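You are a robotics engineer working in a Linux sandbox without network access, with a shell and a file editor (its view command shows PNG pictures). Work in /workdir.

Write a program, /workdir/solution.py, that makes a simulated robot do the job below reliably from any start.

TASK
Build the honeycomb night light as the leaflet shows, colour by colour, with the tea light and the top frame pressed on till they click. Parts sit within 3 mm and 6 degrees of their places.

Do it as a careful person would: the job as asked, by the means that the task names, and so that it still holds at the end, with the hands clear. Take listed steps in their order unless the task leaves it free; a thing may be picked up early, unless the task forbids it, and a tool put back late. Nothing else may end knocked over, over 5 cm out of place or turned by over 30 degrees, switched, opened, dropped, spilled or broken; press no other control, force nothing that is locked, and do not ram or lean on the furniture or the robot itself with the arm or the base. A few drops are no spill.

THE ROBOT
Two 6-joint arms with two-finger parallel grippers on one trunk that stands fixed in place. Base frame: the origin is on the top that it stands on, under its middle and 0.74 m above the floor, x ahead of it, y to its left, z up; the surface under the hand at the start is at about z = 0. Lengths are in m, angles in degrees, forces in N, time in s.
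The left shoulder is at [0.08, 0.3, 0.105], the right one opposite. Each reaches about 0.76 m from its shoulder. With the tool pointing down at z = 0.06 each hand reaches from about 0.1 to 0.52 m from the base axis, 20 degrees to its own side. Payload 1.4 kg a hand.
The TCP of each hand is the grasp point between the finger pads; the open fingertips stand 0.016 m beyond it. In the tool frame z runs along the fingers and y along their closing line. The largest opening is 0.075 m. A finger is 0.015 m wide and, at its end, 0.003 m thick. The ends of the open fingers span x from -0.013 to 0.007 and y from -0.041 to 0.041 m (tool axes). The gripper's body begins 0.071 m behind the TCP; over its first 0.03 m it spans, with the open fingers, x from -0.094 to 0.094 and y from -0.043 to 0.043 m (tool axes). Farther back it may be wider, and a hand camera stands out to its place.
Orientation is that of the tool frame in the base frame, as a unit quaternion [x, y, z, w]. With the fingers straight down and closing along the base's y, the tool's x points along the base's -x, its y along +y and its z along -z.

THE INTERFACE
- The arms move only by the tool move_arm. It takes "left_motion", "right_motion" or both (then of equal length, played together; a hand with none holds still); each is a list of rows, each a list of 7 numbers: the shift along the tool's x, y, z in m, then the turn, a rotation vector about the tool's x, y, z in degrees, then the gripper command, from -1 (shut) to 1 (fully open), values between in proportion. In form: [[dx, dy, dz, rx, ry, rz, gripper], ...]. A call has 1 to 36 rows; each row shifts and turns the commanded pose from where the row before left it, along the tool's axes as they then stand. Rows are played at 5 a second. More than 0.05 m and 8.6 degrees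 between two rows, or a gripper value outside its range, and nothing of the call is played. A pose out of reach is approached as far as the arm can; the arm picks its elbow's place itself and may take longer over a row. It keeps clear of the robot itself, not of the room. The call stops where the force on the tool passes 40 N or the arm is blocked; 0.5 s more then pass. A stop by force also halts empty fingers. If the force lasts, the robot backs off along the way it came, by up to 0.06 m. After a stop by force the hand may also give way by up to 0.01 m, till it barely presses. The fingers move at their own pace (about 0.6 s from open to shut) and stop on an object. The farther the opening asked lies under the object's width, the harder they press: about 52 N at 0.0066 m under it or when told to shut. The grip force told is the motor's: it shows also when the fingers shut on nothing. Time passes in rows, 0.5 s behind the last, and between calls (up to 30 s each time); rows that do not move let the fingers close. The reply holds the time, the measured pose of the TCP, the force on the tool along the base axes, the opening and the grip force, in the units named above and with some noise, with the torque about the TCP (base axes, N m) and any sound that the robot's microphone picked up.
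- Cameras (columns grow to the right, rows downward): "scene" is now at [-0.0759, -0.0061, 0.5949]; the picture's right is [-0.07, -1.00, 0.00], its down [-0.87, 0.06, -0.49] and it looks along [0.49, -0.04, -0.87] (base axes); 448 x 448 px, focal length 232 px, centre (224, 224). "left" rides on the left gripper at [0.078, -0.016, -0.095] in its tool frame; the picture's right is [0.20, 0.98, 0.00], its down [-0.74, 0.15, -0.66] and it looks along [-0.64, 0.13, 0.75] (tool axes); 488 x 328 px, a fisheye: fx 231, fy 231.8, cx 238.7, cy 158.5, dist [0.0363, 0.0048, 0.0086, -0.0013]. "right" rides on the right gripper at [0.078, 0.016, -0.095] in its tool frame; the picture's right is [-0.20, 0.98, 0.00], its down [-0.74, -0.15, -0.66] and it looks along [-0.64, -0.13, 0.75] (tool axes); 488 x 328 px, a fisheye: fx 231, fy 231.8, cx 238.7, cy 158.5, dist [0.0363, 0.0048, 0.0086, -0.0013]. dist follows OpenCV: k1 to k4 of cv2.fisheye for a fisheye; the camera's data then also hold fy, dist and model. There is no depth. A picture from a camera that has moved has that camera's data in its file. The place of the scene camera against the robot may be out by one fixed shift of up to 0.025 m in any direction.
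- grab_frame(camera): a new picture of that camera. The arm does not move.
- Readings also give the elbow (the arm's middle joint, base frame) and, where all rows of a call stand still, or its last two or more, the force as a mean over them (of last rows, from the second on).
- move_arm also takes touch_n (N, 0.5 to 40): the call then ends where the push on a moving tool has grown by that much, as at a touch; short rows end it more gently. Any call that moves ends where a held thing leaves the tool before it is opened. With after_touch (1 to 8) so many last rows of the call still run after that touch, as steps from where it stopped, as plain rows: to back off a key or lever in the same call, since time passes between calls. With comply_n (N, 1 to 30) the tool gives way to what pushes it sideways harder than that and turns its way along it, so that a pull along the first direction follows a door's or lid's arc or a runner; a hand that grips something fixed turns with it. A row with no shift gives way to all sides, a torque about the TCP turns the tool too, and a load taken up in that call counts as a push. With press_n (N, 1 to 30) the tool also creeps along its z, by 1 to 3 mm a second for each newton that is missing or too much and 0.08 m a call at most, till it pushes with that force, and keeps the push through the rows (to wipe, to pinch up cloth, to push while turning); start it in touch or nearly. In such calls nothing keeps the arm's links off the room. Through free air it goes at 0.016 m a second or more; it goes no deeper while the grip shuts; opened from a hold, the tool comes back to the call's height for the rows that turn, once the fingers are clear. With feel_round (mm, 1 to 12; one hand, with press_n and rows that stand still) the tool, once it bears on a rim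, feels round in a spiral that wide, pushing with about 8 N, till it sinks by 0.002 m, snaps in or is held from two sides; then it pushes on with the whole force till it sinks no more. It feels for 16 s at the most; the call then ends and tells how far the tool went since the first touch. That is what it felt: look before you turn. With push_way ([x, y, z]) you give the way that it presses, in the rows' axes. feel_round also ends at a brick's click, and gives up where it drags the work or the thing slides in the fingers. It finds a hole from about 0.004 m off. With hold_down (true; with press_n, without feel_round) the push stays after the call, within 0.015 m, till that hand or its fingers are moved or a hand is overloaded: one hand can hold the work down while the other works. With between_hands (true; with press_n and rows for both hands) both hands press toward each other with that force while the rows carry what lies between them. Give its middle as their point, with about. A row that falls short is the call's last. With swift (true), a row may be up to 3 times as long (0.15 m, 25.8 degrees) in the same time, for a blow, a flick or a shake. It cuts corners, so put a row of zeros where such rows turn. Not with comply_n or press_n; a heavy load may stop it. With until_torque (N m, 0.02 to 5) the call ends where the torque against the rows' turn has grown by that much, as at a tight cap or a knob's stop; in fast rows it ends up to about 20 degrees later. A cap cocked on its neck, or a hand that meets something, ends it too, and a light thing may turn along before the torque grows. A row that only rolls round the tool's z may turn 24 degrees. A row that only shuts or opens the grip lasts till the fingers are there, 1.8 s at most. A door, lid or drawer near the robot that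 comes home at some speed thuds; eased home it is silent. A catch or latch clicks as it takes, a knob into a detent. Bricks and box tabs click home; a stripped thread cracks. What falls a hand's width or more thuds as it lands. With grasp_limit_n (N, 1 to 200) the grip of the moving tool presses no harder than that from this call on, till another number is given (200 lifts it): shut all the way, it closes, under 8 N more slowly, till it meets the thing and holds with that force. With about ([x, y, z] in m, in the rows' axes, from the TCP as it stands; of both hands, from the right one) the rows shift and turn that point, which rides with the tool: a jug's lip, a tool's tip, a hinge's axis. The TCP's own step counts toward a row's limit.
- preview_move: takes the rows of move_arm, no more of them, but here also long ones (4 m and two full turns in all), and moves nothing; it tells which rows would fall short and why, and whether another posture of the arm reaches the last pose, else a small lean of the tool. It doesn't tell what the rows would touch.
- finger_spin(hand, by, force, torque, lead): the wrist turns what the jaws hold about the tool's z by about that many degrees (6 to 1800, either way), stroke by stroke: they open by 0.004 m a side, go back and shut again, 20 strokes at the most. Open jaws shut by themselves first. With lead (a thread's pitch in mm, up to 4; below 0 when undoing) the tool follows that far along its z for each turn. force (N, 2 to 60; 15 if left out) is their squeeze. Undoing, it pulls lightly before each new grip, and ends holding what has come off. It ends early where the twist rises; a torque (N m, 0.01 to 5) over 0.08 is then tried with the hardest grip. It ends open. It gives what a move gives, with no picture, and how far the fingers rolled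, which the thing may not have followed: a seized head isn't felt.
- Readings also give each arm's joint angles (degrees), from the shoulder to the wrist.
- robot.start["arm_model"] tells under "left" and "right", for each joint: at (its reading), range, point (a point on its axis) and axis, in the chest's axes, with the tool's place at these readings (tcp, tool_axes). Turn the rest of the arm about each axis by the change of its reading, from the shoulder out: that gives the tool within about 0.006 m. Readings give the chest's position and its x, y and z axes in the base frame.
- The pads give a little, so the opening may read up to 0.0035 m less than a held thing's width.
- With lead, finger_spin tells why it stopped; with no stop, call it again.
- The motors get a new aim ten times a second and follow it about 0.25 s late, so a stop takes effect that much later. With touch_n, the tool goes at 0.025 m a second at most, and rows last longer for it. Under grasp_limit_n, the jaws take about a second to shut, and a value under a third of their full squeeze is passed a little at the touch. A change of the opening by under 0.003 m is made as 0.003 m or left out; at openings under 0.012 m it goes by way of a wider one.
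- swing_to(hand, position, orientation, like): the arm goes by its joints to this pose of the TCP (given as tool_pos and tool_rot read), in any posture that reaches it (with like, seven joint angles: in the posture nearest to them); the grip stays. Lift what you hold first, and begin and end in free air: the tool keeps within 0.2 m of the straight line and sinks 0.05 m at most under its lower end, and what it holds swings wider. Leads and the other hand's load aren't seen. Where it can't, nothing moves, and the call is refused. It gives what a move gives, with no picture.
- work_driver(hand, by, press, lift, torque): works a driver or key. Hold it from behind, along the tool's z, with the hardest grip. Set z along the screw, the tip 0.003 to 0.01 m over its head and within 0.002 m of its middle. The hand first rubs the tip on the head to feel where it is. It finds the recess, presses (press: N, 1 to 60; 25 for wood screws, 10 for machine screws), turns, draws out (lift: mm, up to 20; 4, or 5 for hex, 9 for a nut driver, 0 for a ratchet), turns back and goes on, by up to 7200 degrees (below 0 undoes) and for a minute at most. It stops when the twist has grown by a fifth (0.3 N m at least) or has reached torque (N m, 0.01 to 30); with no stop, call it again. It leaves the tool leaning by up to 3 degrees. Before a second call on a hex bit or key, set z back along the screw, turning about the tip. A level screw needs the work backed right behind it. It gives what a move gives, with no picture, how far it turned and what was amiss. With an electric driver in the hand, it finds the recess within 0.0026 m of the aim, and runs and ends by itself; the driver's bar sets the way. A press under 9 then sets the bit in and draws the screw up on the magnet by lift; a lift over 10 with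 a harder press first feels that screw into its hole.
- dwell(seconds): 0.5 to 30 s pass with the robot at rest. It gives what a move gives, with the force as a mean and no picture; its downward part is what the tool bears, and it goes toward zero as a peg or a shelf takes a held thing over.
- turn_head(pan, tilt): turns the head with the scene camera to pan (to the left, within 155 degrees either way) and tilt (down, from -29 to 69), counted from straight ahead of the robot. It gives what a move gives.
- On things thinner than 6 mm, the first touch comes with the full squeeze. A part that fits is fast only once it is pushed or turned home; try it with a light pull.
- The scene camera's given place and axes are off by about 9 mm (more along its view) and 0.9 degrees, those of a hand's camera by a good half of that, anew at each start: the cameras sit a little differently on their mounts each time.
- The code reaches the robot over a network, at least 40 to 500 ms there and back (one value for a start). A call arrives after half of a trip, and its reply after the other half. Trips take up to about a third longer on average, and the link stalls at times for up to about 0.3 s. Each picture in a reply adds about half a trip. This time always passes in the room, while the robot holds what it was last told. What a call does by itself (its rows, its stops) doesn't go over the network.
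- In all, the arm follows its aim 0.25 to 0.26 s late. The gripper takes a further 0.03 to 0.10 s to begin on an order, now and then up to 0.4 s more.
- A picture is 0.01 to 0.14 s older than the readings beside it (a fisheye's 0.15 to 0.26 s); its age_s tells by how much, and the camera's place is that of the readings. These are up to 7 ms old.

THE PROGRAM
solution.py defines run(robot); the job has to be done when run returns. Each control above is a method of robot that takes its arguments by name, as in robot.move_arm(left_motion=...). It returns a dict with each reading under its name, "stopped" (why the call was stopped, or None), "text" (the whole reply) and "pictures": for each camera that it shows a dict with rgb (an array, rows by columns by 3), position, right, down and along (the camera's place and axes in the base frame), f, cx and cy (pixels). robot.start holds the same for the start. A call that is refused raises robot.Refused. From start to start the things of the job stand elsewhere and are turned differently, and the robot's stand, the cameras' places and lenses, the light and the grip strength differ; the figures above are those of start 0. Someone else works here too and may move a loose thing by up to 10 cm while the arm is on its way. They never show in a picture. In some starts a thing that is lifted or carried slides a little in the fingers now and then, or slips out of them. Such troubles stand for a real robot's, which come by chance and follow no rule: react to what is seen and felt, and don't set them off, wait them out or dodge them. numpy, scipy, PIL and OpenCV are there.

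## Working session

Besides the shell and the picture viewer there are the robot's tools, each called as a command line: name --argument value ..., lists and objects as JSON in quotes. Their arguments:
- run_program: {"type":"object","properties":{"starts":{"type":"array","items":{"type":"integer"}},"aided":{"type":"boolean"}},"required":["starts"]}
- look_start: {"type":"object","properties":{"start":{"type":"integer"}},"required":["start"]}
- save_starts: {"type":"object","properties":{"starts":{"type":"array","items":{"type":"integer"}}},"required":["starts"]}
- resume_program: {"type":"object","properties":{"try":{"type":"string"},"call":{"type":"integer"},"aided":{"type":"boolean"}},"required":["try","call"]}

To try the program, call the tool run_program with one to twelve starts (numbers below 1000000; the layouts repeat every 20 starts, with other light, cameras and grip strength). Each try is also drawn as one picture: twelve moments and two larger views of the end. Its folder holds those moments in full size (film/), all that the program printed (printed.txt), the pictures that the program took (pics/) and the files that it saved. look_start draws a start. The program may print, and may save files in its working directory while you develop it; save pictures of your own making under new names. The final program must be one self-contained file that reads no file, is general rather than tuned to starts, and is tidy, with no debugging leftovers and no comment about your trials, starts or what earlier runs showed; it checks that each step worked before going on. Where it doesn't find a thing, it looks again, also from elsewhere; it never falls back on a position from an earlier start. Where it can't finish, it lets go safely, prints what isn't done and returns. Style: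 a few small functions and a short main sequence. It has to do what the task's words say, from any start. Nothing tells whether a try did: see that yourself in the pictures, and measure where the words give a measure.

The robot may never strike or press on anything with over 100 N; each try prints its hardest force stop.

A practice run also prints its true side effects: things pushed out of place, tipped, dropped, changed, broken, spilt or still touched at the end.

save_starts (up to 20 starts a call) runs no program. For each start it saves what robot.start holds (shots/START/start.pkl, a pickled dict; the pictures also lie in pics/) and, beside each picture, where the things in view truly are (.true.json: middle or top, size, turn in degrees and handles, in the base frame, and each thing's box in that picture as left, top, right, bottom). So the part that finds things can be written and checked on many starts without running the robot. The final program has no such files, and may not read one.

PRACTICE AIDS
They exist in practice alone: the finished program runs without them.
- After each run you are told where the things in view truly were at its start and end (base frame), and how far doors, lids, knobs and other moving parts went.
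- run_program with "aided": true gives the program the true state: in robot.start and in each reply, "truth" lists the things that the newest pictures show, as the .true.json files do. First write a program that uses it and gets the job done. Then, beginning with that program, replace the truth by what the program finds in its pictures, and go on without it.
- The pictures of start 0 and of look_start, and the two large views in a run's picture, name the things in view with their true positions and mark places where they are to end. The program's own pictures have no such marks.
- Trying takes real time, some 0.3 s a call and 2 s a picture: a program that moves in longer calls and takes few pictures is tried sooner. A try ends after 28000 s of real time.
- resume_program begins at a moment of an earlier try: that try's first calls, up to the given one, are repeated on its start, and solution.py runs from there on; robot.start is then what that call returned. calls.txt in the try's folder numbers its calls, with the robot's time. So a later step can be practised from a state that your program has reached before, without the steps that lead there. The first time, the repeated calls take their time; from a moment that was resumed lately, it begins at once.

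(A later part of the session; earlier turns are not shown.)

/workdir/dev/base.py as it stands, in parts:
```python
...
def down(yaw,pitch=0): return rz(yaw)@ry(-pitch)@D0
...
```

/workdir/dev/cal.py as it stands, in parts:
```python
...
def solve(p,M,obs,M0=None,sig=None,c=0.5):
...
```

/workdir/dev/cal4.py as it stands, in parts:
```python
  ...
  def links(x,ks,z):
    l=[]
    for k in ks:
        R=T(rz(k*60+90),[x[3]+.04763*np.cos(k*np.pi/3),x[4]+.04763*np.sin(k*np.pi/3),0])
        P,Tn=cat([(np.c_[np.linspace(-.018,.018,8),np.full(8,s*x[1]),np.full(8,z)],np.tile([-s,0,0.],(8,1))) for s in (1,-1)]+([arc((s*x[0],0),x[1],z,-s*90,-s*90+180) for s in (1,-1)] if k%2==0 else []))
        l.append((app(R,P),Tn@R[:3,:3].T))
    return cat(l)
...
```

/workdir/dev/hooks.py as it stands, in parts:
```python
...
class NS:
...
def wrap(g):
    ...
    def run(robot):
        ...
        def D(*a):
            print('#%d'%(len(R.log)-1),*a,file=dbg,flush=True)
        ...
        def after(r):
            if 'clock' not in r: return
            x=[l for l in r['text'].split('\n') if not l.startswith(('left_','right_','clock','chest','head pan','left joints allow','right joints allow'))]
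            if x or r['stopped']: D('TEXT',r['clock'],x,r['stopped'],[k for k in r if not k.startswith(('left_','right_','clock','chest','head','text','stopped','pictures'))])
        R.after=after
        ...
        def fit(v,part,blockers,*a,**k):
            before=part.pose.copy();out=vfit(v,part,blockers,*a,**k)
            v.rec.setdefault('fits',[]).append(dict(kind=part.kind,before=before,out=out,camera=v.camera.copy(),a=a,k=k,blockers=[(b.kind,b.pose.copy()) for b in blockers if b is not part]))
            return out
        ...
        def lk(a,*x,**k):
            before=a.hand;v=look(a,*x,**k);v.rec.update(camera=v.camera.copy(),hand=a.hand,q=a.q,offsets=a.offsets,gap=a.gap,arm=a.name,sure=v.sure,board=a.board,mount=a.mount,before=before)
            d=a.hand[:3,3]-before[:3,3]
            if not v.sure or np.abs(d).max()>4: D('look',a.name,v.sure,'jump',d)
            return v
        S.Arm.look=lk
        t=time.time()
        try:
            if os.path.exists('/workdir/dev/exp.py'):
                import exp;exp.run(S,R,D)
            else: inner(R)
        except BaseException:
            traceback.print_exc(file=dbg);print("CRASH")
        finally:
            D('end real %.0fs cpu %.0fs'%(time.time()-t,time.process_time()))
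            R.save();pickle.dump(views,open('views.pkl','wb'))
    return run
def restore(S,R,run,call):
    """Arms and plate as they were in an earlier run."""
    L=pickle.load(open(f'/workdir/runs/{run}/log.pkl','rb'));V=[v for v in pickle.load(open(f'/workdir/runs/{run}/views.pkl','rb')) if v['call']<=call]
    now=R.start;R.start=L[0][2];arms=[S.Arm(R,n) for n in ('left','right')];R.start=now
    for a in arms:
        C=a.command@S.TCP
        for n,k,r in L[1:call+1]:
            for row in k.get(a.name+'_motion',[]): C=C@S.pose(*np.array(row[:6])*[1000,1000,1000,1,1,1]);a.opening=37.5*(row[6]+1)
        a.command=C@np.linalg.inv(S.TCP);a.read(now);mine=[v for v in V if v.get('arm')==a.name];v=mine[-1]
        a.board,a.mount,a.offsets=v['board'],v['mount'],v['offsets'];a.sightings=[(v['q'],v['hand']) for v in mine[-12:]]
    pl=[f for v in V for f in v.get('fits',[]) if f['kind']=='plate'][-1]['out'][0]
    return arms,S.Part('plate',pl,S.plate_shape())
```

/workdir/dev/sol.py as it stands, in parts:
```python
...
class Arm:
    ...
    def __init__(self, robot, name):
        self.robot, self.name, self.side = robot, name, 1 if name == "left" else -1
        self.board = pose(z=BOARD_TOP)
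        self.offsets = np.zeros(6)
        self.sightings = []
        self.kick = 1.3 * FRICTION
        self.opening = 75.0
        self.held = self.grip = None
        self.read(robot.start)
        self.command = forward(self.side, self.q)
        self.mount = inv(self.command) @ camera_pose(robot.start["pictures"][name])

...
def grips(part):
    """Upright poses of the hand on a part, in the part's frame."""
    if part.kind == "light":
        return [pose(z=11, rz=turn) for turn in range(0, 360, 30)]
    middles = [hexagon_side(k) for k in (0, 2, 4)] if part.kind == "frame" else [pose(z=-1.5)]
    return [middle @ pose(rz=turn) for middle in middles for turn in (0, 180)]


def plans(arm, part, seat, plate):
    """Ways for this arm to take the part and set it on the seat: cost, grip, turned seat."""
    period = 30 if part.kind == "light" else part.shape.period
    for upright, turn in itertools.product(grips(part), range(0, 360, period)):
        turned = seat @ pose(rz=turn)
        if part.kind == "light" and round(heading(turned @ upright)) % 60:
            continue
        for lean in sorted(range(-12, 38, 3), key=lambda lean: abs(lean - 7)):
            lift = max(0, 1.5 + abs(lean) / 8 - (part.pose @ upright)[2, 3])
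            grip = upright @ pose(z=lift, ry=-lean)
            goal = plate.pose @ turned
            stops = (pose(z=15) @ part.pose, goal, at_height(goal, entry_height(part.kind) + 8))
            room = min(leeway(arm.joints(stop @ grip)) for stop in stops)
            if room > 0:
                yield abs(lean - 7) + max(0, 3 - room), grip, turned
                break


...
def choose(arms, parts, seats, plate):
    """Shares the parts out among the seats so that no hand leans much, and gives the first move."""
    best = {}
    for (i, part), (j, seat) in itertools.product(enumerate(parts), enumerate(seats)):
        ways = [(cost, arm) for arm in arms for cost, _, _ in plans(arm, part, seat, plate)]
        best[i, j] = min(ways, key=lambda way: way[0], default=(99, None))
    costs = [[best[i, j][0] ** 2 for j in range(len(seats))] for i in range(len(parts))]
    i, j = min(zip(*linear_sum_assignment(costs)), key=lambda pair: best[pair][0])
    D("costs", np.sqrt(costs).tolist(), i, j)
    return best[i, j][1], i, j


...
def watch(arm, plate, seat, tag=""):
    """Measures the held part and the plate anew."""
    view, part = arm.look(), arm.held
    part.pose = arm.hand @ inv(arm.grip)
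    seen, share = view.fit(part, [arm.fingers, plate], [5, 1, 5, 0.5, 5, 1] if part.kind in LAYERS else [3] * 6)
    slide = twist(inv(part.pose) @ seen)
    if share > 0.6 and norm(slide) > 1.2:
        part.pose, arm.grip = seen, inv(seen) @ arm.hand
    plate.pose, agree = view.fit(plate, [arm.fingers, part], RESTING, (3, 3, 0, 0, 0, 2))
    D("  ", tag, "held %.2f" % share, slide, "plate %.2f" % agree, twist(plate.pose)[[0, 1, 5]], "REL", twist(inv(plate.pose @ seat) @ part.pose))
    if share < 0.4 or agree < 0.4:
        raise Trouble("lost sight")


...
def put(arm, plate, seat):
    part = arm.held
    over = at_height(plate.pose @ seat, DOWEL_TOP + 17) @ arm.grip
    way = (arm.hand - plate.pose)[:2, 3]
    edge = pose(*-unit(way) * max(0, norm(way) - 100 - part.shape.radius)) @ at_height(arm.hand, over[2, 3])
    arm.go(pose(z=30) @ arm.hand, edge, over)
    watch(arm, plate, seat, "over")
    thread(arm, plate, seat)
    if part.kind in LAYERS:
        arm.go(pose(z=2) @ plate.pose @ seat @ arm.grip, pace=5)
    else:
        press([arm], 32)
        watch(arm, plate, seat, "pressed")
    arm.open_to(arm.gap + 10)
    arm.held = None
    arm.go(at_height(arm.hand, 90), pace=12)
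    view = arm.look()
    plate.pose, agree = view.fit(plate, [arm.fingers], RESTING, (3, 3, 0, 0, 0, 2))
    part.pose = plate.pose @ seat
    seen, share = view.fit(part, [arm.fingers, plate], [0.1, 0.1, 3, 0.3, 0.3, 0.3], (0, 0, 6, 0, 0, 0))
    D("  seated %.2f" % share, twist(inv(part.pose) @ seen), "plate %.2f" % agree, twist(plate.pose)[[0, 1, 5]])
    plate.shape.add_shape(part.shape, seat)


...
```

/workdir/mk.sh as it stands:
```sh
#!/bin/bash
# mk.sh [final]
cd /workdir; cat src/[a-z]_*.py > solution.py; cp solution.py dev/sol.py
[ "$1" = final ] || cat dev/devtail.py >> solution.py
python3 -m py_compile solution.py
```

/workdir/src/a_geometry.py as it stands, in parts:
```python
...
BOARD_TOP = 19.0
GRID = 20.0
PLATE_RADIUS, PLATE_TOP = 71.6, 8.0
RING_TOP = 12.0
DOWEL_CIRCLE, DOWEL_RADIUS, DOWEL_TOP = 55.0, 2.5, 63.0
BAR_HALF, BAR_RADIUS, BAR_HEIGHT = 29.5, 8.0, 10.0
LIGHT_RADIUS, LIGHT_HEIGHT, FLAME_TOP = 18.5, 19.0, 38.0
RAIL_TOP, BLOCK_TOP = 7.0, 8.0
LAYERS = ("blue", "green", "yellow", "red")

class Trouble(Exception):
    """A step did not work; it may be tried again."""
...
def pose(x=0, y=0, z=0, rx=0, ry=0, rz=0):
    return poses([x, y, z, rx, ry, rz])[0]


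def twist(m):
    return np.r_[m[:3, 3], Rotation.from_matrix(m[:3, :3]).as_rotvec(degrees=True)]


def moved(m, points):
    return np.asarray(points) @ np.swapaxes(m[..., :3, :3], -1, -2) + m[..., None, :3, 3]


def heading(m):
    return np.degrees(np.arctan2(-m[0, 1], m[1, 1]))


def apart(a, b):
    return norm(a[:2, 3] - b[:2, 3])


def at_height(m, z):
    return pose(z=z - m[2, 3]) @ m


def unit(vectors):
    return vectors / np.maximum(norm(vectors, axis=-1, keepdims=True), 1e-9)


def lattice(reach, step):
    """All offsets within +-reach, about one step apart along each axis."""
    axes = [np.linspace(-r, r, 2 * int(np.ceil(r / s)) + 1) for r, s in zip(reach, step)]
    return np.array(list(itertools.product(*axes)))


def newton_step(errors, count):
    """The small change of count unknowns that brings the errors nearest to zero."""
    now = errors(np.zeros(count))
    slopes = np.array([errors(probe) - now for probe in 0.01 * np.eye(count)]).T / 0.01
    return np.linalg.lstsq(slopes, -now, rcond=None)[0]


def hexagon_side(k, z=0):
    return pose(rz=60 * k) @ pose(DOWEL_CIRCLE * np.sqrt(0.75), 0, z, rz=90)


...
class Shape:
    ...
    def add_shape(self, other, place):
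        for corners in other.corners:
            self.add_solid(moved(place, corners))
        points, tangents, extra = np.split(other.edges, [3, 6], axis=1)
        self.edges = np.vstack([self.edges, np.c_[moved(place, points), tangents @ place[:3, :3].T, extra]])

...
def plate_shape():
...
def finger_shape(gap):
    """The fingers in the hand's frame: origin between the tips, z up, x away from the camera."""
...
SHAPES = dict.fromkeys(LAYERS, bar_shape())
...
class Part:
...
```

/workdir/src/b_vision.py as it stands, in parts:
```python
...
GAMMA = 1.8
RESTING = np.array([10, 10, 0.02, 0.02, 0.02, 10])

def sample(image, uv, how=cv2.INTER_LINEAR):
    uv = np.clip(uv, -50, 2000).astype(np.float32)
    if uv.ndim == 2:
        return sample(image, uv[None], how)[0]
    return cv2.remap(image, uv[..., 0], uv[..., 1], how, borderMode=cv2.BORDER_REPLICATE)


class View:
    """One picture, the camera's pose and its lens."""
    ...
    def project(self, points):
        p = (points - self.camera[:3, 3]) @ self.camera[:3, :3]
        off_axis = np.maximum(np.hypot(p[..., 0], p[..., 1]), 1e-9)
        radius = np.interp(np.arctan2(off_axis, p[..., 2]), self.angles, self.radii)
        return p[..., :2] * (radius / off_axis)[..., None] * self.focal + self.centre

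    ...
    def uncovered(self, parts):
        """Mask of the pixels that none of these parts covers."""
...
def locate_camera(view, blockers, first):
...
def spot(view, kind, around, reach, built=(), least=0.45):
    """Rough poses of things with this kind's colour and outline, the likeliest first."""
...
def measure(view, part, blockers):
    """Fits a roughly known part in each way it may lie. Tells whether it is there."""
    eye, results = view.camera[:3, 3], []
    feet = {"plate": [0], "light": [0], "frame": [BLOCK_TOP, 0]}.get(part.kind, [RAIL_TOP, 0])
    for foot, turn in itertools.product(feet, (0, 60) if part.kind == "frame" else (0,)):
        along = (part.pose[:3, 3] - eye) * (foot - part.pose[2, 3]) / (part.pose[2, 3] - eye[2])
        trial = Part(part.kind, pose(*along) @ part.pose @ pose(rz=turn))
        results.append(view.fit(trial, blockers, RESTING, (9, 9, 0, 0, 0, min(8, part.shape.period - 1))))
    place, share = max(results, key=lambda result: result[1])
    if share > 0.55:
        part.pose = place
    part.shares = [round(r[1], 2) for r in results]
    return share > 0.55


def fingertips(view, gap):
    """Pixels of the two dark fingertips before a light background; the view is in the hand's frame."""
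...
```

```bash
cd /workdir && cat > src/c_arm.py <<'E'
# ---------------------------------------------------------------- arms

TCP = pose(z=16, ry=180)
LOWEST = np.array([-145, -85, 18, -85, 5, -115])
HIGHEST = np.array([170, 115, 172, 85.5, 175, 115])
FRICTION = np.array([0.48, 1.27, 1.0, 0.95, 0.78, 0.85])
SAG = np.array([0, 0.1, 0.35, 0, 0, 0])
STIFFNESS = np.array([80, 80, 80, 20, 20, 20])
SHOULDER = np.eye(6)[1]
# How far off may be: the board's pose, the six joint readings, the camera's pose on the hand.
DOUBT = np.array([20, 20, 1.5, 0.1, 0.1, 5] + [3] * 6 + [2, 2, 2, 0.8, 0.8, 0.8])


def forward(side, q):
    return (pose(60, 300 * side, 105, rz=-side * q[0]) @ pose(20, ry=q[1]) @ pose(z=264, ry=q[2] - 90)
            @ pose(245, 0, 60, ry=q[3] - 90) @ pose(z=-74, rx=side * (q[4] - 90))
            @ pose(rz=side * q[5]) @ pose(-44, 0, -182.3))


def inverse(side, hand):
    wrist = (hand @ [44, 0, 182.3, 1])[:3] - [60, 300 * side, 105]
    swing = np.degrees(np.arctan2(wrist[1], wrist[0]))
    turn = Rotation.from_matrix((pose(rz=-swing) @ hand)[:3, :3])
    pitch, roll, spin = turn.as_euler("YXZ", degrees=True)
    out = np.hypot(*wrist[:2]) - 20 + 74 * np.sin(np.radians(pitch))
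    up = wrist[2] + 74 * np.cos(np.radians(pitch))
    upper, fore = 264, np.hypot(245, 60)
    bend = np.arccos(np.clip((out ** 2 + up ** 2 - upper ** 2 - fore ** 2) / (2 * upper * fore), -1, 1))
    shoulder = np.degrees(np.arctan2(out, up) - np.arctan2(fore * np.sin(bend), upper + fore * np.cos(bend)))
    elbow = np.degrees(bend + np.arctan2(60, 245))
    return np.array([-side * swing, shoulder, elbow, pitch + 180 - shoulder - elbow, 90 + side * roll, side * spin])


def reach(q, point=(0, 0, 0)):
    """How far a point of the hand is from the arm's upright axis."""
    return norm(moved(forward(1, q), point)[0, :2] - [60, 300])


def load(q):
    """How much the shoulder bends (degrees) and its friction grows (share) with the reach."""
    return SHOULDER * (reach(q) / 330 - 1)


def friction(q):
    return FRICTION * (1 + load(q))


def leeway(q):
    """Degrees left before a joint is at its end or the camera meets the arm's foot."""
    return min((q - LOWEST).min(), (HIGHEST - q).min(), reach(q, (-78, 0, 111)) - 97)


def camera_pose(picture):
    axes = Rotation.from_matrix(np.array([picture[k] for k in ("right", "down", "along")]).T)
    return pose(*1000 * np.array(picture["position"]), *axes.as_rotvec(degrees=True))


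class Arm:
    """One arm, with what its camera has taught about the errors of its readings."""

    def __init__(self, robot, name):
        self.robot, self.name, self.side = robot, name, 1 if name == "left" else -1
        self.board = pose(z=BOARD_TOP)
        self.errors, self.knowledge, self.slack = np.zeros(18), np.diag(DOUBT ** -2), np.zeros(6)
        self.kick = 1.3 * FRICTION
        self.opening = 75.0
        self.held, self.grip = None, pose()
        self.read(robot.start)
        self.command, self.in_step = forward(self.side, self.q), True
        self.mount = inv(self.command) @ camera_pose(robot.start["pictures"][name])

    def read(self, reply):
        q = np.delete(reply[self.name + "_joint angles"], 2)
        tcp = 1000 * np.array(reply[self.name + "_tool_pos"])
        self.q = q + newton_step(lambda dq: np.r_[(forward(self.side, q + dq) @ TCP)[:3, 3] - tcp, 2 * dq], 6)
        self.gap = 1000 * reply[self.name + "_finger_gap"]
        self.reply = reply

    def hand_at(self, q, change=0):
        board, offsets, mount = np.split(self.errors + change, 3)
        true = q + offsets + self.slack + load(q)
        return inv(self.board @ pose(*board)) @ forward(self.side, true) @ pose(*mount)

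    def joints(self, hand):
        board, offsets, mount = np.split(self.errors, 3)
        q = inverse(self.side, self.board @ pose(*board) @ hand @ inv(pose(*mount))) - offsets - self.slack
        return q - load(q)

    @property
    def hand(self):
        return self.hand_at(self.q)

    @property
    def fingers(self):
        return Part("fingers", self.hand, finger_shape(self.gap))

    def outward(self, place):
        """The upright pose at a place that faces away from the shoulder."""
        x, y = place[:2, 3] - (inv(self.board) @ [60, 300 * self.side, 0, 1])[:2]
        return pose(*place[:3, 3], rz=np.degrees(np.arctan2(y, x)))

    def nearest_joints(self, hand):
        """Joints for the pose, with the fingers leaning out or in as far as the reach needs."""
        pivot = self.outward(hand)
        for lean in sorted(range(-40, 60), key=abs):
            q = self.joints(pivot @ pose(ry=-lean) @ inv(pivot) @ hand)
            q[5] = np.clip(q[5], LOWEST[5], HIGHEST[5])
            if leeway(q) >= 0:
                return q
        raise Trouble(f"the {self.name} arm cannot reach that far")

    def play(self, path):
        """Commands one set of joint angles a row, with more rows where a step is too long."""
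        rows, last = [], inverse(self.side, self.command) + SAG
        for start, end in zip([last, *path], path):
            step = twist(inv(forward(self.side, start)) @ forward(self.side, end))
            for q in np.linspace(start, end, int(max(norm(step[:3]) / 44, norm(step[3:]) / 7.5)) + 2)[1:]:
                aim = forward(self.side, q - SAG)
                row = twist(inv(self.command @ TCP) @ aim @ TCP) / [1000, 1000, 1000, 1, 1, 1]
                rows.append([*row.tolist(), float(self.opening / 37.5 - 1)])
                self.command = aim
        for first in range(0, len(rows), 36):
            self.read(self.robot.move_arm(**{self.name + "_motion": rows[first:first + 36]}))
            if self.reply["stopped"] or "out of reach" in self.reply["text"]:
                self.command, self.in_step = forward(self.side, self.q), False
                raise Trouble(f"the {self.name} arm stopped: {self.reply['stopped'] or 'out of reach'}")

    def go(self, *hands, pace=25):
        """Moves in straight lines, each joint's command leading by what its friction holds back."""
        path = [self.q]
        for hand in hands:
            start, end = path[-1], self.nearest_joints(hand)
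            a, b = self.hand_at(start), self.hand_at(end)
            turn = max(norm(twist(inv(a) @ b)[3:]), abs(end - start).max())
            for t in np.linspace(0, 1, int(max(norm(b[:3, 3] - a[:3, 3]) / pace, turn / 5)) + 2)[1:]:
                between = self.hand_at(start + t * (end - start))
                between[:3, 3] = a[:3, 3] + t * (b[:3, 3] - a[:3, 3])
                path.append(self.nearest_joints(between))
        path[-1:] = (path[-2] + 2 * path[-1]) / 3, path[-1], path[-1]
        lead, rows = np.zeros(6), []
        for before, q in zip(path, path[1:]):
            lead = np.clip(lead + 5 * (q - before), -friction(q), friction(q))
            rows.append(q + lead)
        self.play(rows + path[-1:])

    def nudge(self, change):
        """Shifts stuck joints by a fraction of a degree with one short pulse."""
        before, way, change = self.q, np.sign(change), np.clip(change, -1, 1)
        self.play([before + way * self.kick + 1.8 * change, before + change])
        short = way * (change - (self.q - before))
        self.kick = np.clip(self.kick + 0.8 * np.clip(short, -0.3, 0.3), 0.7 * FRICTION, 2.2 * FRICTION)

    def dipped(self, q, height):
        """The joints after the shoulder alone has taken the hand to that height."""
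        return q + SHOULDER * newton_step(lambda turn: self.hand_at(q + SHOULDER * turn)[2:3, 3] - height, 1)

    def dip(self, height):
        """Lowers the hand by the shoulder alone; the other joints stay stuck where they are."""
        for extra in (0.1, 0.4, 0.9):
            if self.hand[2, 3] < height + 1.5:
                break
            start, turn = self.q, (self.dipped(self.q, height) - self.q)[1]
            leads = friction(start)[1] + np.linspace(-0.2, turn + extra, int(3 * turn) + 2)
            self.play([start + SHOULDER * lead for lead in (*leads, leads[-1], turn)])

    def hover(self, goal, height):
        """Goes to where a dip from this height brings the gripped part to the goal."""
        hand = goal @ self.grip
        self.go(self.hand_at(self.dipped(self.nearest_joints(hand), hand[2, 3] + height)), pace=10)

    def steer(self, goal, lever, tolerance):
        """Nudges the wrist till a dip would bring the part to the goal. Tells if it already would."""
        def miss(wrist=(0, 0, 0)):
            landing = self.hand_at(self.dipped(self.q + np.r_[0, 0, 0, wrist], (goal @ self.grip)[2, 3]))
            return twist(inv(goal) @ landing @ inv(self.grip))[[0, 1, 5]] * [1, 1, np.radians(lever)]

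        for count in range(10):
            x, y, turn = abs(miss())
            if np.hypot(x, y + turn) < (0.7 * tolerance if count else tolerance):
                break
            change = newton_step(lambda wrist: np.r_[miss(wrist), 0.1 * wrist], 3)
            effect = abs(change) * [4.5, 3.2, 1.3]
            self.nudge(np.r_[0, 0, 0, change * (effect >= min(effect.max(), 0.4 * tolerance))])
        D("    steer", count, miss())
        return count == 0

    def push(self, start, force):
        """Winds the soft joints up from a pose in touch, so that the hand pushes straight down."""
        levers = np.array([(self.hand_at(start) - self.hand_at(start + probe))[2, 3] for probe in np.eye(6)])
        self.play([start + np.degrees(force * np.degrees(levers / 1000) / STIFFNESS)])

    def open_to(self, opening):
        self.opening = min(opening, 75)
        self.play([self.q] * 2)

    def parking(self, turn=0):
        return inv(self.board) @ pose(340, 520 * self.side, 150, rz=self.side * (40 + turn)) @ pose(ry=-25)

    def park(self):
        """Rises and leaves the board. After a stop, the robot's commanded pose is set anew there."""
        if apart(self.hand, self.parking()) > 50:
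            self.go(at_height(self.hand, max(self.hand[2, 3], CLEAR_HEIGHT + 10)), self.parking(), pace=38)
        if not self.in_step:
            tcp = self.command @ TCP
            self.read(self.robot.swing_to(hand=self.name, position=(tcp[:3, 3] / 1000).tolist(),
                                          orientation=Rotation.from_matrix(tcp[:3, :3]).as_quat().tolist(),
                                          like=self.reply[self.name + "_joint angles"]))
            self.in_step = True

    def picture(self):
        time.sleep(0.3)
        return self.robot.grab_frame(camera=self.name)["pictures"][self.name]

    def look(self):
        """Takes a picture and corrects the hand's pose by the grid in it."""
        view = View(self.picture(), self.hand @ self.mount)
        view.sure = locate_camera(view, [self.fingers], first=not self.errors.any())
        if view.sure:
            self.learn(view.camera @ inv(self.mount))
        return view

    def learn(self, hand):
        """Updates the lasting errors by least squares; the rest is put down to slack in the joints."""
        self.slack = np.zeros(6)
        scatter = [1, 1, 1, 0.25, 0.25, 0.25]
        miss, slopes = linearise(lambda change: twist(inv(self.hand_at(self.q, change)) @ hand) / scatter, 18)
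        self.knowledge = self.knowledge + slopes.T @ slopes
        self.errors = self.errors - np.linalg.solve(self.knowledge, slopes.T @ miss)
        self.slack = self.joints(hand) - self.q

    def find_fingertips(self):
        """Corrects the camera's place on the hand by where it sees the fingertips."""
        for turn in (0, -20, 20, 40):
            self.go(self.parking(turn), pace=38)
            view = View(self.picture(), self.mount)
            seen = fingertips(view, self.gap)
            if seen is not None:
                tips = np.array([[-5, side * (self.gap / 2 + 1), 1] for side in (1, -1)])
                result = least_squares(lambda x: (view.project(tips - x) - seen).ravel(), np.zeros(3))
                D("tips", self.name, result.x, norm(result.fun))
                if norm(result.fun) < 4 and norm(result.x) < 25:
                    self.mount = pose(*result.x) @ self.mount
                    return
        raise Trouble(f"the {self.name} camera does not show its fingertips")


E
python3 - <<'E'
p='/workdir/src/a_geometry.py';s=open(p).read()
a=s.index("def newton_step");b=s.index("def hexagon_side")
s=s[:a]+'''def linearise(errors, count):
    """The errors, and their slopes against small changes of count unknowns."""
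    now = errors(np.zeros(count))
    return now, np.array([errors(probe) - now for probe in 0.01 * np.eye(count)]).T / 0.01


def newton_step(errors, count):
    now, slopes = linearise(errors, count)
    return np.linalg.lstsq(slopes, -now, rcond=None)[0]


'''+s[b:]
s=s.replace('LAYERS = ','CLEAR_HEIGHT = 90.0\nLAYERS = ')
open(p,'w').write(s)
E
cat > src/d_job.py <<'E'
# ---------------------------------------------------------------- finding things

class Bench:
    """The two arms, and the plate with all that is built on it."""

    def __init__(self, robot):
        self.robot = robot
        self.arms = [Arm(robot, "left"), Arm(robot, "right")]
        self.from_base = pose(z=-BOARD_TOP)
        self.plate = self.home = None
        self.filled = []

    def scene(self):
        for arm in self.arms:
            arm.park()
        picture = self.robot.grab_frame(camera="scene")["pictures"]["scene"]
        return View(picture, self.from_base @ camera_pose(picture))

    def built(self, kind):
        return [Part(kind, self.plate.pose @ seat) for name, seat in self.filled if name == kind]

    def fill(self, kind, seat):
        self.filled.append((kind, seat))
        self.plate.shape.add_shape(SHAPES[kind], seat)


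def find(view, kind, near, blockers, built=()):
    """The nearest part of this kind that a hand's picture shows, or None."""
    for part in sorted(spot(view, kind, near, (170, 170), built, 0.3), key=lambda part: apart(part.pose, near)):
        ok = measure(view, part, blockers)
        D("find", kind, twist(part.pose), part.score, part.shares)
        if ok:
            return part
    return None


def survey(bench):
    """Finds the plate with both hands, and lets each arm learn its errors along the board."""
    for arm in bench.arms:
        arm.find_fingertips()
    rough = spot(bench.scene(), "plate", pose(330), (250, 450))[0].pose
    for arm in bench.arms:
        arm.board, seen = arm.board @ rough, None
        for turn in (0, 40, -35):
            arm.go(arm.outward(pose()) @ pose(rz=turn * arm.side) @ pose(-40, 0, 110, ry=-20), pace=38)
            view = arm.look()
            seen = view.sure and find(view, "plate", pose(), [arm.fingers]) or seen
        if not seen:
            raise Trouble(f"the {arm.name} camera does not show the plate")
        bench.plate = bench.plate or Part("plate", seen.pose, plate_shape())
        cells = pose(*GRID * np.round((seen.pose - bench.plate.pose)[:2, 3] / GRID))
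        arm.origin_shift(cells)
        for x, y in ((30, 150), (10, 270)):
            arm.go(pose(x, y * arm.side, CLEAR_HEIGHT, ry=-10), pace=38)
            arm.look()
        D(arm.name, "errors", arm.errors)
        arm.park()
    bench.home = bench.plate.pose
    turn = heading(rough) + np.mean([arm.errors[5] for arm in bench.arms])
    bench.from_base = pose(*bench.home[:2, 3], rz=-turn) @ pose(*-rough[:2, 3], -BOARD_TOP)


def search(bench, kind, count, closely):
    """Rough places of loose parts: from the scene camera, or else from the hands' cameras."""
    plate, built = bench.plate, bench.built(kind)
    hints = spot(bench.scene(), kind, plate.pose, (260, 480), built, 0.55)[:count]
    if hints and not closely:
        return hints
    for arm in bench.arms:
        for x, y in ((0, 290), (0, 150), (-20, 20), (110, 40), (110, 170), (110, 290)):
            arm.go(arm.outward(pose(x, y * arm.side, 110) @ bench.home) @ pose(ry=-20), pace=38)
            part = find(arm.look(), kind, arm.hand, [arm.fingers, plate], built)
            if part:
                arm.park()
                return [part]
        arm.park()
    raise Trouble(f"no {kind} part is to be seen")


# ---------------------------------------------------------------- choosing a grip

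def width(kind):
    return 2 * (LIGHT_RADIUS if kind == "light" else BAR_RADIUS)


def entry_height(kind):
    return RING_TOP if kind == "light" else DOWEL_TOP


def grips(kind):
    """Upright poses of the hand on a part, in the part's frame."""
    if kind == "light":
        return [pose(z=10.5, rz=turn) for turn in range(0, 360, 30)]
    middles = [hexagon_side(k) for k in (0, 2, 4)] if kind == "frame" else [pose(z=-2)]
    return [middle @ pose(rz=turn) for middle in middles for turn in (0, 180)]


def plans(arm, part, seat, plate):
    """Ways for this arm to take the part and set it on the seat: cost, grip, turned seat."""
    period = 30 if part.kind == "light" else part.shape.period
    for upright, turn in itertools.product(grips(part.kind), range(0, 360, period)):
        turned = seat @ pose(rz=turn)
        goal = plate.pose @ turned
        stops = (pose(z=10) @ part.pose, goal, at_height(goal, entry_height(part.kind) + 5))
        spin = max(abs(arm.joints(stop @ upright)[5]) for stop in stops[:2])
        if spin > 125 or part.kind == "light" and round(heading(turned @ upright)) % 60:
            continue
        for lean in sorted(range(-20, 38, 3), key=lambda lean: abs(lean - 7)):
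            grip = upright @ pose(z=max(0, 1 + abs(lean) / 10 - (part.pose @ upright)[2, 3]), ry=-lean)
            if min(leeway(arm.joints(stop @ grip)) for stop in stops) > 1.5:
                yield abs(lean - 7) + (spin / 40) ** 2, grip, turned
                break


def choose(bench, parts, seats):
    """Shares the parts out among the seats so that no hand leans much, and gives the first move."""
    costs = np.array([[[min((plan[0] for plan in plans(arm, part, seat, bench.plate)), default=99)
                        for arm in bench.arms] for seat in seats] for part in parts])
    i, j = min(zip(*linear_sum_assignment(costs.min(2) ** 2)), key=lambda pair: costs[pair].min())
    D("costs", costs.min(2).round().tolist(), i, j)
    return bench.arms[costs[i, j].argmin()], parts[i], j


def crowding(view, part, grip, opening):
    """Share of the fingertips' landing places where the picture shows something else."""
    busy = ((view.hsv[..., 2] > 1.6) | (view.hsv[..., 1] > 0.4)) * view.uncovered([part])
    patch = lattice([8, 2, 0], [2, 1, 1]) + [0, opening / 2 + 2.5, 4]
    points = moved(part.pose @ grip, np.vstack([patch, patch * [1, -1, 1]]))
    return sample(busy, view.project(points), cv2.INTER_NEAREST).mean()


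def best_plan(arm, part, seat, plate, view=None):
    """The grip, the turned seat and the opening that cost least."""
    ways = [(cost + abs(room - 15) / 3 + (40 * crowding(view, part, grip, width(part.kind) + room) if view else 0),
             grip, turned, width(part.kind) + room)
            for cost, grip, turned in plans(arm, part, seat, plate) for room in (15, 8)]
    if not ways:
        raise Trouble(f"the {arm.name} arm cannot take the {part.kind} part to its place")
    return min(ways, key=lambda way: way[0])[1:]


# ---------------------------------------------------------------- handling

def track(view, part, blockers, spread, reach):
    """Measures a part anew; it counts as tilted or slid only if the picture clearly shows that."""
    place, share = view.fit(part, blockers, spread, reach)
    kept = share
    for wider in (None, (9, 2, 6, 0, 15, 3)):
        trial = Part(part.kind, place)
        trial.pose, _ = view.fit(trial, blockers, LOOSE, wider)
        loose, better = view.fit(trial, blockers, LOOSE)
        D("    track %.2f %.2f" % (kept, better), twist(inv(place) @ loose))
        if better > share + 0.07:
            place, share = loose, better
        if share > 0.7:
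            break
    if share < 0.45:
        raise Trouble(f"the {part.kind} part is not where it should be")
    part.pose = place


def pick(bench, arm, hint, seat):
    """Grips a part and gives its seat, turned to suit that grip."""
    plate = bench.plate
    grip, _, arm.opening = best_plan(arm, hint, seat, plate)
    above = at_height(hint.pose @ grip, 65 if apart(hint.pose, plate.pose) > 110 else CLEAR_HEIGHT)
    arm.go(at_height(above, CLEAR_HEIGHT), above, pace=38)
    view = arm.look()
    part = find(view, hint.kind, hint.pose, [arm.fingers, plate], bench.built(hint.kind))
    if not part or apart(part.pose, hint.pose) > 45:
        raise Trouble(f"the {hint.kind} part is not where it was seen")
    arm.grip, turned, arm.opening = best_plan(arm, part, seat, plate, view)
    D("plan", arm.name, "lean %.0f" % -np.degrees(np.arcsin(-arm.grip[2, 0])), arm.opening, "heading %.0f %.0f" % (heading(part.pose @ arm.grip), heading(turned @ arm.grip)))
    hand = part.pose @ arm.grip
    arm.go(at_height(hand, above[2, 3]), pose(z=22) @ hand, pace=15)
    track(arm.look(), part, [arm.fingers, plate], RESTING, (3, 3, 0, 0, 0, 0))
    arm.hover(part.pose, 2)
    track(arm.look(), part, [arm.fingers, plate], RESTING, (3, 3, 0, 0, 0, 0))
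    arm.steer(part.pose, 0 if part.kind == "light" else 20, 1.5)
    arm.dip((part.pose @ arm.grip)[2, 3])
    arm.open_to(0)
    if abs(arm.gap + 1 - width(part.kind)) > 3:
        raise Trouble(f"the grip missed the {part.kind} part")
    track(arm.look(), part, [arm.fingers, plate], [5, 5, 0.1, 1, 0.1, 5], (4, 4, 0, 0, 0, 3))
    D("  closed gap %.1f" % arm.gap, twist(inv(arm.grip) @ inv(part.pose) @ arm.hand))
    arm.held, arm.grip, arm.source = part, inv(part.pose) @ arm.hand, part.pose
    return turned


def watch(arm, plate):
    """Measures the held part, if any, and the plate anew."""
    view, blockers = arm.look(), [arm.fingers]
    if arm.held:
        if arm.gap < width(arm.held.kind) - 5:
            raise Trouble(f"the {arm.held.kind} part slipped out")
        arm.held.pose = arm.hand @ inv(arm.grip)
        track(view, arm.held, [arm.fingers, plate], GRIPPED, None)
        arm.grip = inv(arm.held.pose) @ arm.hand
        blockers.append(arm.held)
    for reach in ((3, 3, 0, 0, 0, 2), (24, 24, 0, 0, 0, 8)):
        place, share = view.fit(plate, blockers, RESTING, reach)
        D("    plate %.2f" % share, twist(place)[[0, 1, 5]])
        if share > 0.45:
            plate.pose = place
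            return view
    raise Trouble("the plate is not where it was")


def carry(arm, plate, seat):
    over = at_height(plate.pose @ seat, DOWEL_TOP + 15) @ arm.grip
    way = (arm.hand - plate.pose)[:2, 3]
    edge = pose(*-unit(way) * max(0, norm(way) - 100 - arm.held.shape.radius)) @ arm.hand
    arm.go(pose(z=30) @ arm.hand, at_height(edge, over[2, 3]), over)
    watch(arm, plate)
    D("  over", twist(inv(plate.pose @ seat) @ arm.held.pose))


def thread(arm, plate, seat):
    """Starts the held part on its dowels, or into the ring."""
    part, entry = arm.held, entry_height(arm.held.kind)
    lever, depth = {"light": (0, 0), "frame": (DOWEL_CIRCLE, 3)}.get(part.kind, (DOWEL_CIRCLE / 2, 3))
    for _ in range(4):
        arm.hover(at_height(plate.pose @ seat, entry - 2), 7)
        for _ in range(5):
            watch(arm, plate)
            D("  hover", twist(inv(at_height(plate.pose @ seat, entry)) @ part.pose))
            if arm.steer(at_height(plate.pose @ seat, entry), lever, 0.7):
                break
        arm.dip(arm.hand[2, 3] - part.pose[2, 3] + entry - depth - 3)
        watch(arm, plate)
        D("  dipped", twist(inv(at_height(plate.pose @ seat, entry)) @ part.pose))
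        if part.pose[2, 3] < entry - depth:
            return
        arm.go(pose(z=10) @ arm.hand)
    raise Trouble(f"the {part.kind} part does not go on")


def let_go(arm):
    arm.held = None
    arm.open_to(arm.gap + 10)
    arm.go(at_height(arm.hand, CLEAR_HEIGHT), pace=12)


def put(bench, arm, seat):
    """Sets the held part on its seat, and edges the loose plate back toward where it stood."""
    plate, kind = bench.plate, arm.held.kind
    carry(arm, plate, seat)
    thread(arm, plate, seat)
    if kind != "light":
        back = np.clip((bench.home - plate.pose)[:2, 3], -2, 2)
        arm.go(pose(*back, 4 if kind == "frame" else 2.5) @ plate.pose @ seat @ arm.grip, pace=5)
    let_go(arm)


def height_over(bench, arm, kind, seat):
    """How far above its seat the hand's camera shows the part; None if it is not there."""
    plate = bench.plate
    view = arm.look()
    part = Part(kind, plate.pose @ seat)
    place, share = view.fit(plate, [arm.fingers, part], RESTING, (4, 4, 0, 0, 0, 3))
    plate.pose = place if share > 0.45 else plate.pose
    results = []
    for height in np.arange(0, entry_height(kind) - seat[2, 3], 3):
        part.pose = plate.pose @ seat @ pose(z=height)
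        results.append(view.fit(part, [arm.fingers, plate], [0.1, 0.1, 3, 1, 1, 0.3]))
    seen, best = max(results, key=lambda result: result[1])
    D("  seated %.2f" % best, twist(inv(plate.pose @ seat) @ seen), "plate %.2f" % share, twist(inv(bench.home) @ plate.pose)[[0, 1, 5]])
    return seen[2, 3] - seat[2, 3] if best > 0.5 else None


def press(plate, touches, opening, most):
    """Sets the fingertips on a part and pushes harder and harder. Tells whether it clicked."""
    for arm, touch in touches:
        arm.opening, arm.grip = opening, pose()
        arm.go(at_height(plate.pose @ touch, CLEAR_HEIGHT), pace=38)
        arm.hover(plate.pose @ touch, 6)
        arm.look()
        arm.steer(arm.hand_at(arm.nearest_joints(plate.pose @ touch)), 0, 1.5)
    for arm, touch in touches:
        arm.dip(touch[2, 3])
    starts, clicked = [(arm, arm.q) for arm, _ in touches], False
    for force, (arm, start) in itertools.product(range(4, most + 1, 4), starts):
        arm.push(start, force)
        clicked = bool(arm.reply.get("heard"))
        if clicked:
            break
    D("   press", clicked, force, arm.reply[arm.name + "_force"], (arm.hand - arm.hand_at(start))[:3, 3])
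    for arm, _ in touches:
        arm.push(arm.q, 0)
    for arm, _ in touches:
        arm.go(at_height(arm.hand, CLEAR_HEIGHT), pace=12)
    return clicked


def press_home(bench, arm, kind, seat, height):
    """One hand presses beside the flame or on a bar; the frame needs both, on opposite links."""
    if kind == "frame":
        top = seat[2, 3] + height + BAR_HEIGHT
        left = hexagon_side(2, top) @ pose(rz=180) @ pose(rx=-12)
        right = hexagon_side(5, top - BAR_HEIGHT / 2) @ pose(rx=12)
        return press(bench.plate, list(zip(bench.arms, (left, right))), 3, 32)
    top, opening, most = (LIGHT_HEIGHT, 21, 36) if kind == "light" else (BAR_HEIGHT - height, 3, 8)
    touch = pose(*seat[:2, 3], seat[2, 3] + height + top, rz=heading(inv(bench.plate.pose) @ arm.hand))
    return press(bench.plate, [(arm, touch)], opening, most)


def make_fast(bench, arm, kind, seat):
    """Checks that the part lies on its seat, and presses it there if it has to click or hangs."""
    clicked = kind in LAYERS
    for _ in range(4):
        height = height_over(bench, arm, kind, seat)
        if height is None:
            raise Trouble(f"the {kind} part is not on its place")
        if clicked and height < 2.5:
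            return
        clicked |= press_home(bench, arm, kind, seat, height)
    raise Trouble(f"the {kind} part does not go home")


def back_off(arm):
    """Leaves the hand empty and high; a part that it still holds goes back where it came from."""
    if arm.held and arm.gap > 5:
        source = pose(z=1.5) @ arm.source @ arm.grip
        arm.go(at_height(arm.hand, CLEAR_HEIGHT), pace=8)
        arm.go(at_height(source, CLEAR_HEIGHT), source, pace=15)
    let_go(arm)


def install(bench, kind, seats):
    """Fills the seats with parts of one kind, trying again after a trouble."""
    troubles = 0
    while seats:
        arm = turned = None
        try:
            arm, hint, index = choose(bench, search(bench, kind, len(seats), troubles % 3 == 2), seats)
            try:
                turned = pick(bench, arm, hint, seats[index])
                put(bench, arm, turned)
            except Trouble as trouble:
                D("TROUBLE", trouble)
                back_off(arm)
                if turned is None or apart(arm.hand, bench.plate.pose) > 70:
                    raise
            make_fast(bench, arm, kind, turned)
            bench.fill(kind, seats.pop(index))
            troubles = 0
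        except Trouble as trouble:
            D("TROUBLE2", trouble)
            troubles += 1
            if troubles > 6:
                raise


def steps():
    yield "light", [pose(z=PLATE_TOP)]
    for layer, colour in enumerate(LAYERS):
        yield colour, [hexagon_side(k, PLATE_TOP + layer * BAR_HEIGHT) for k in range(layer % 2, 6, 2)]
    yield "frame", [pose(z=PLATE_TOP + len(LAYERS) * BAR_HEIGHT)]


def run(robot):
    bench, todo = Bench(robot), list(steps())
    try:
        survey(bench)
        for kind, seats in todo:
            install(bench, kind, seats)
    except Trouble as trouble:
        print(f"Stopped: {trouble}. Not done:", ", ".join(f"{len(seats)} {kind}" for kind, seats in todo if seats))
    for arm in bench.arms:
        arm.park()
E
python3 - <<'E'
p='/workdir/src/c_arm.py';s=open(p).read()
s=s.replace("inv(self.board @ pose(*board)) @ forward","inv(self.board @ pose(*board) @ self.cell) @ forward").replace("self.board @ pose(*board) @ hand @","self.board @ pose(*board) @ self.cell @ hand @")
s=s.replace("        self.board = pose(z=BOARD_TOP)\n","        self.board, self.cell = pose(z=BOARD_TOP), pose()\n")
open(p,'w').write(s)
p='/workdir/src/d_job.py';s=open(p).read()
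s=s.replace("        cells = pose(*GRID","        arm.cell = pose(*GRID").replace("        arm.origin_shift(cells)\n","")
open(p,'w').write(s)
p='/workdir/src/b_vision.py';s=open(p).read()
s=s.replace("RESTING = np.array([10, 10, 0.02, 0.02, 0.02, 10])","# How freely a fit may shift and turn a part along its own axes.\nRESTING = (10, 10, 0.02, 0.02, 0.02, 10)\nGRIPPED = (0.05, 0.05, 0.05, 0.1, 0.1, 0.2)\nLOOSE = (5, 5, 5, 2, 8, 5)")
s=s.replace("[round(r[1], 2) for r in results]","[int(100 * r[1]) for r in results]")
open(p,'w').write(s)
p='/workdir/dev/hooks.py';s=open(p).read()
s=s.replace("offsets=a.offsets,","errors=a.errors,slack=a.slack,cell=a.cell,knowledge=a.knowledge,").replace("np.abs(d).max()>4","np.abs(d).max()>3.5")
s=s.replace("a.board,a.mount,a.offsets=v['board'],v['mount'],v['offsets'];a.sightings=[(v['q'],v['hand']) for v in mine[-12:]]","[setattr(a,k,v[k]) for k in ('board','mount','errors','slack','cell','knowledge')]")
s=s.replace(",r['stopped'],[k for k in r if not k.startswith(('left_','right_','clock','chest','head','text','stopped','pictures'))])",")")
s=s.replace("        finally:\n","        finally:\n            R.grab_frame(camera='scene')\n")
open(p,'w').write(s)
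E
./mk.sh; cp -r src src_v1
```

```text
(no output)
```

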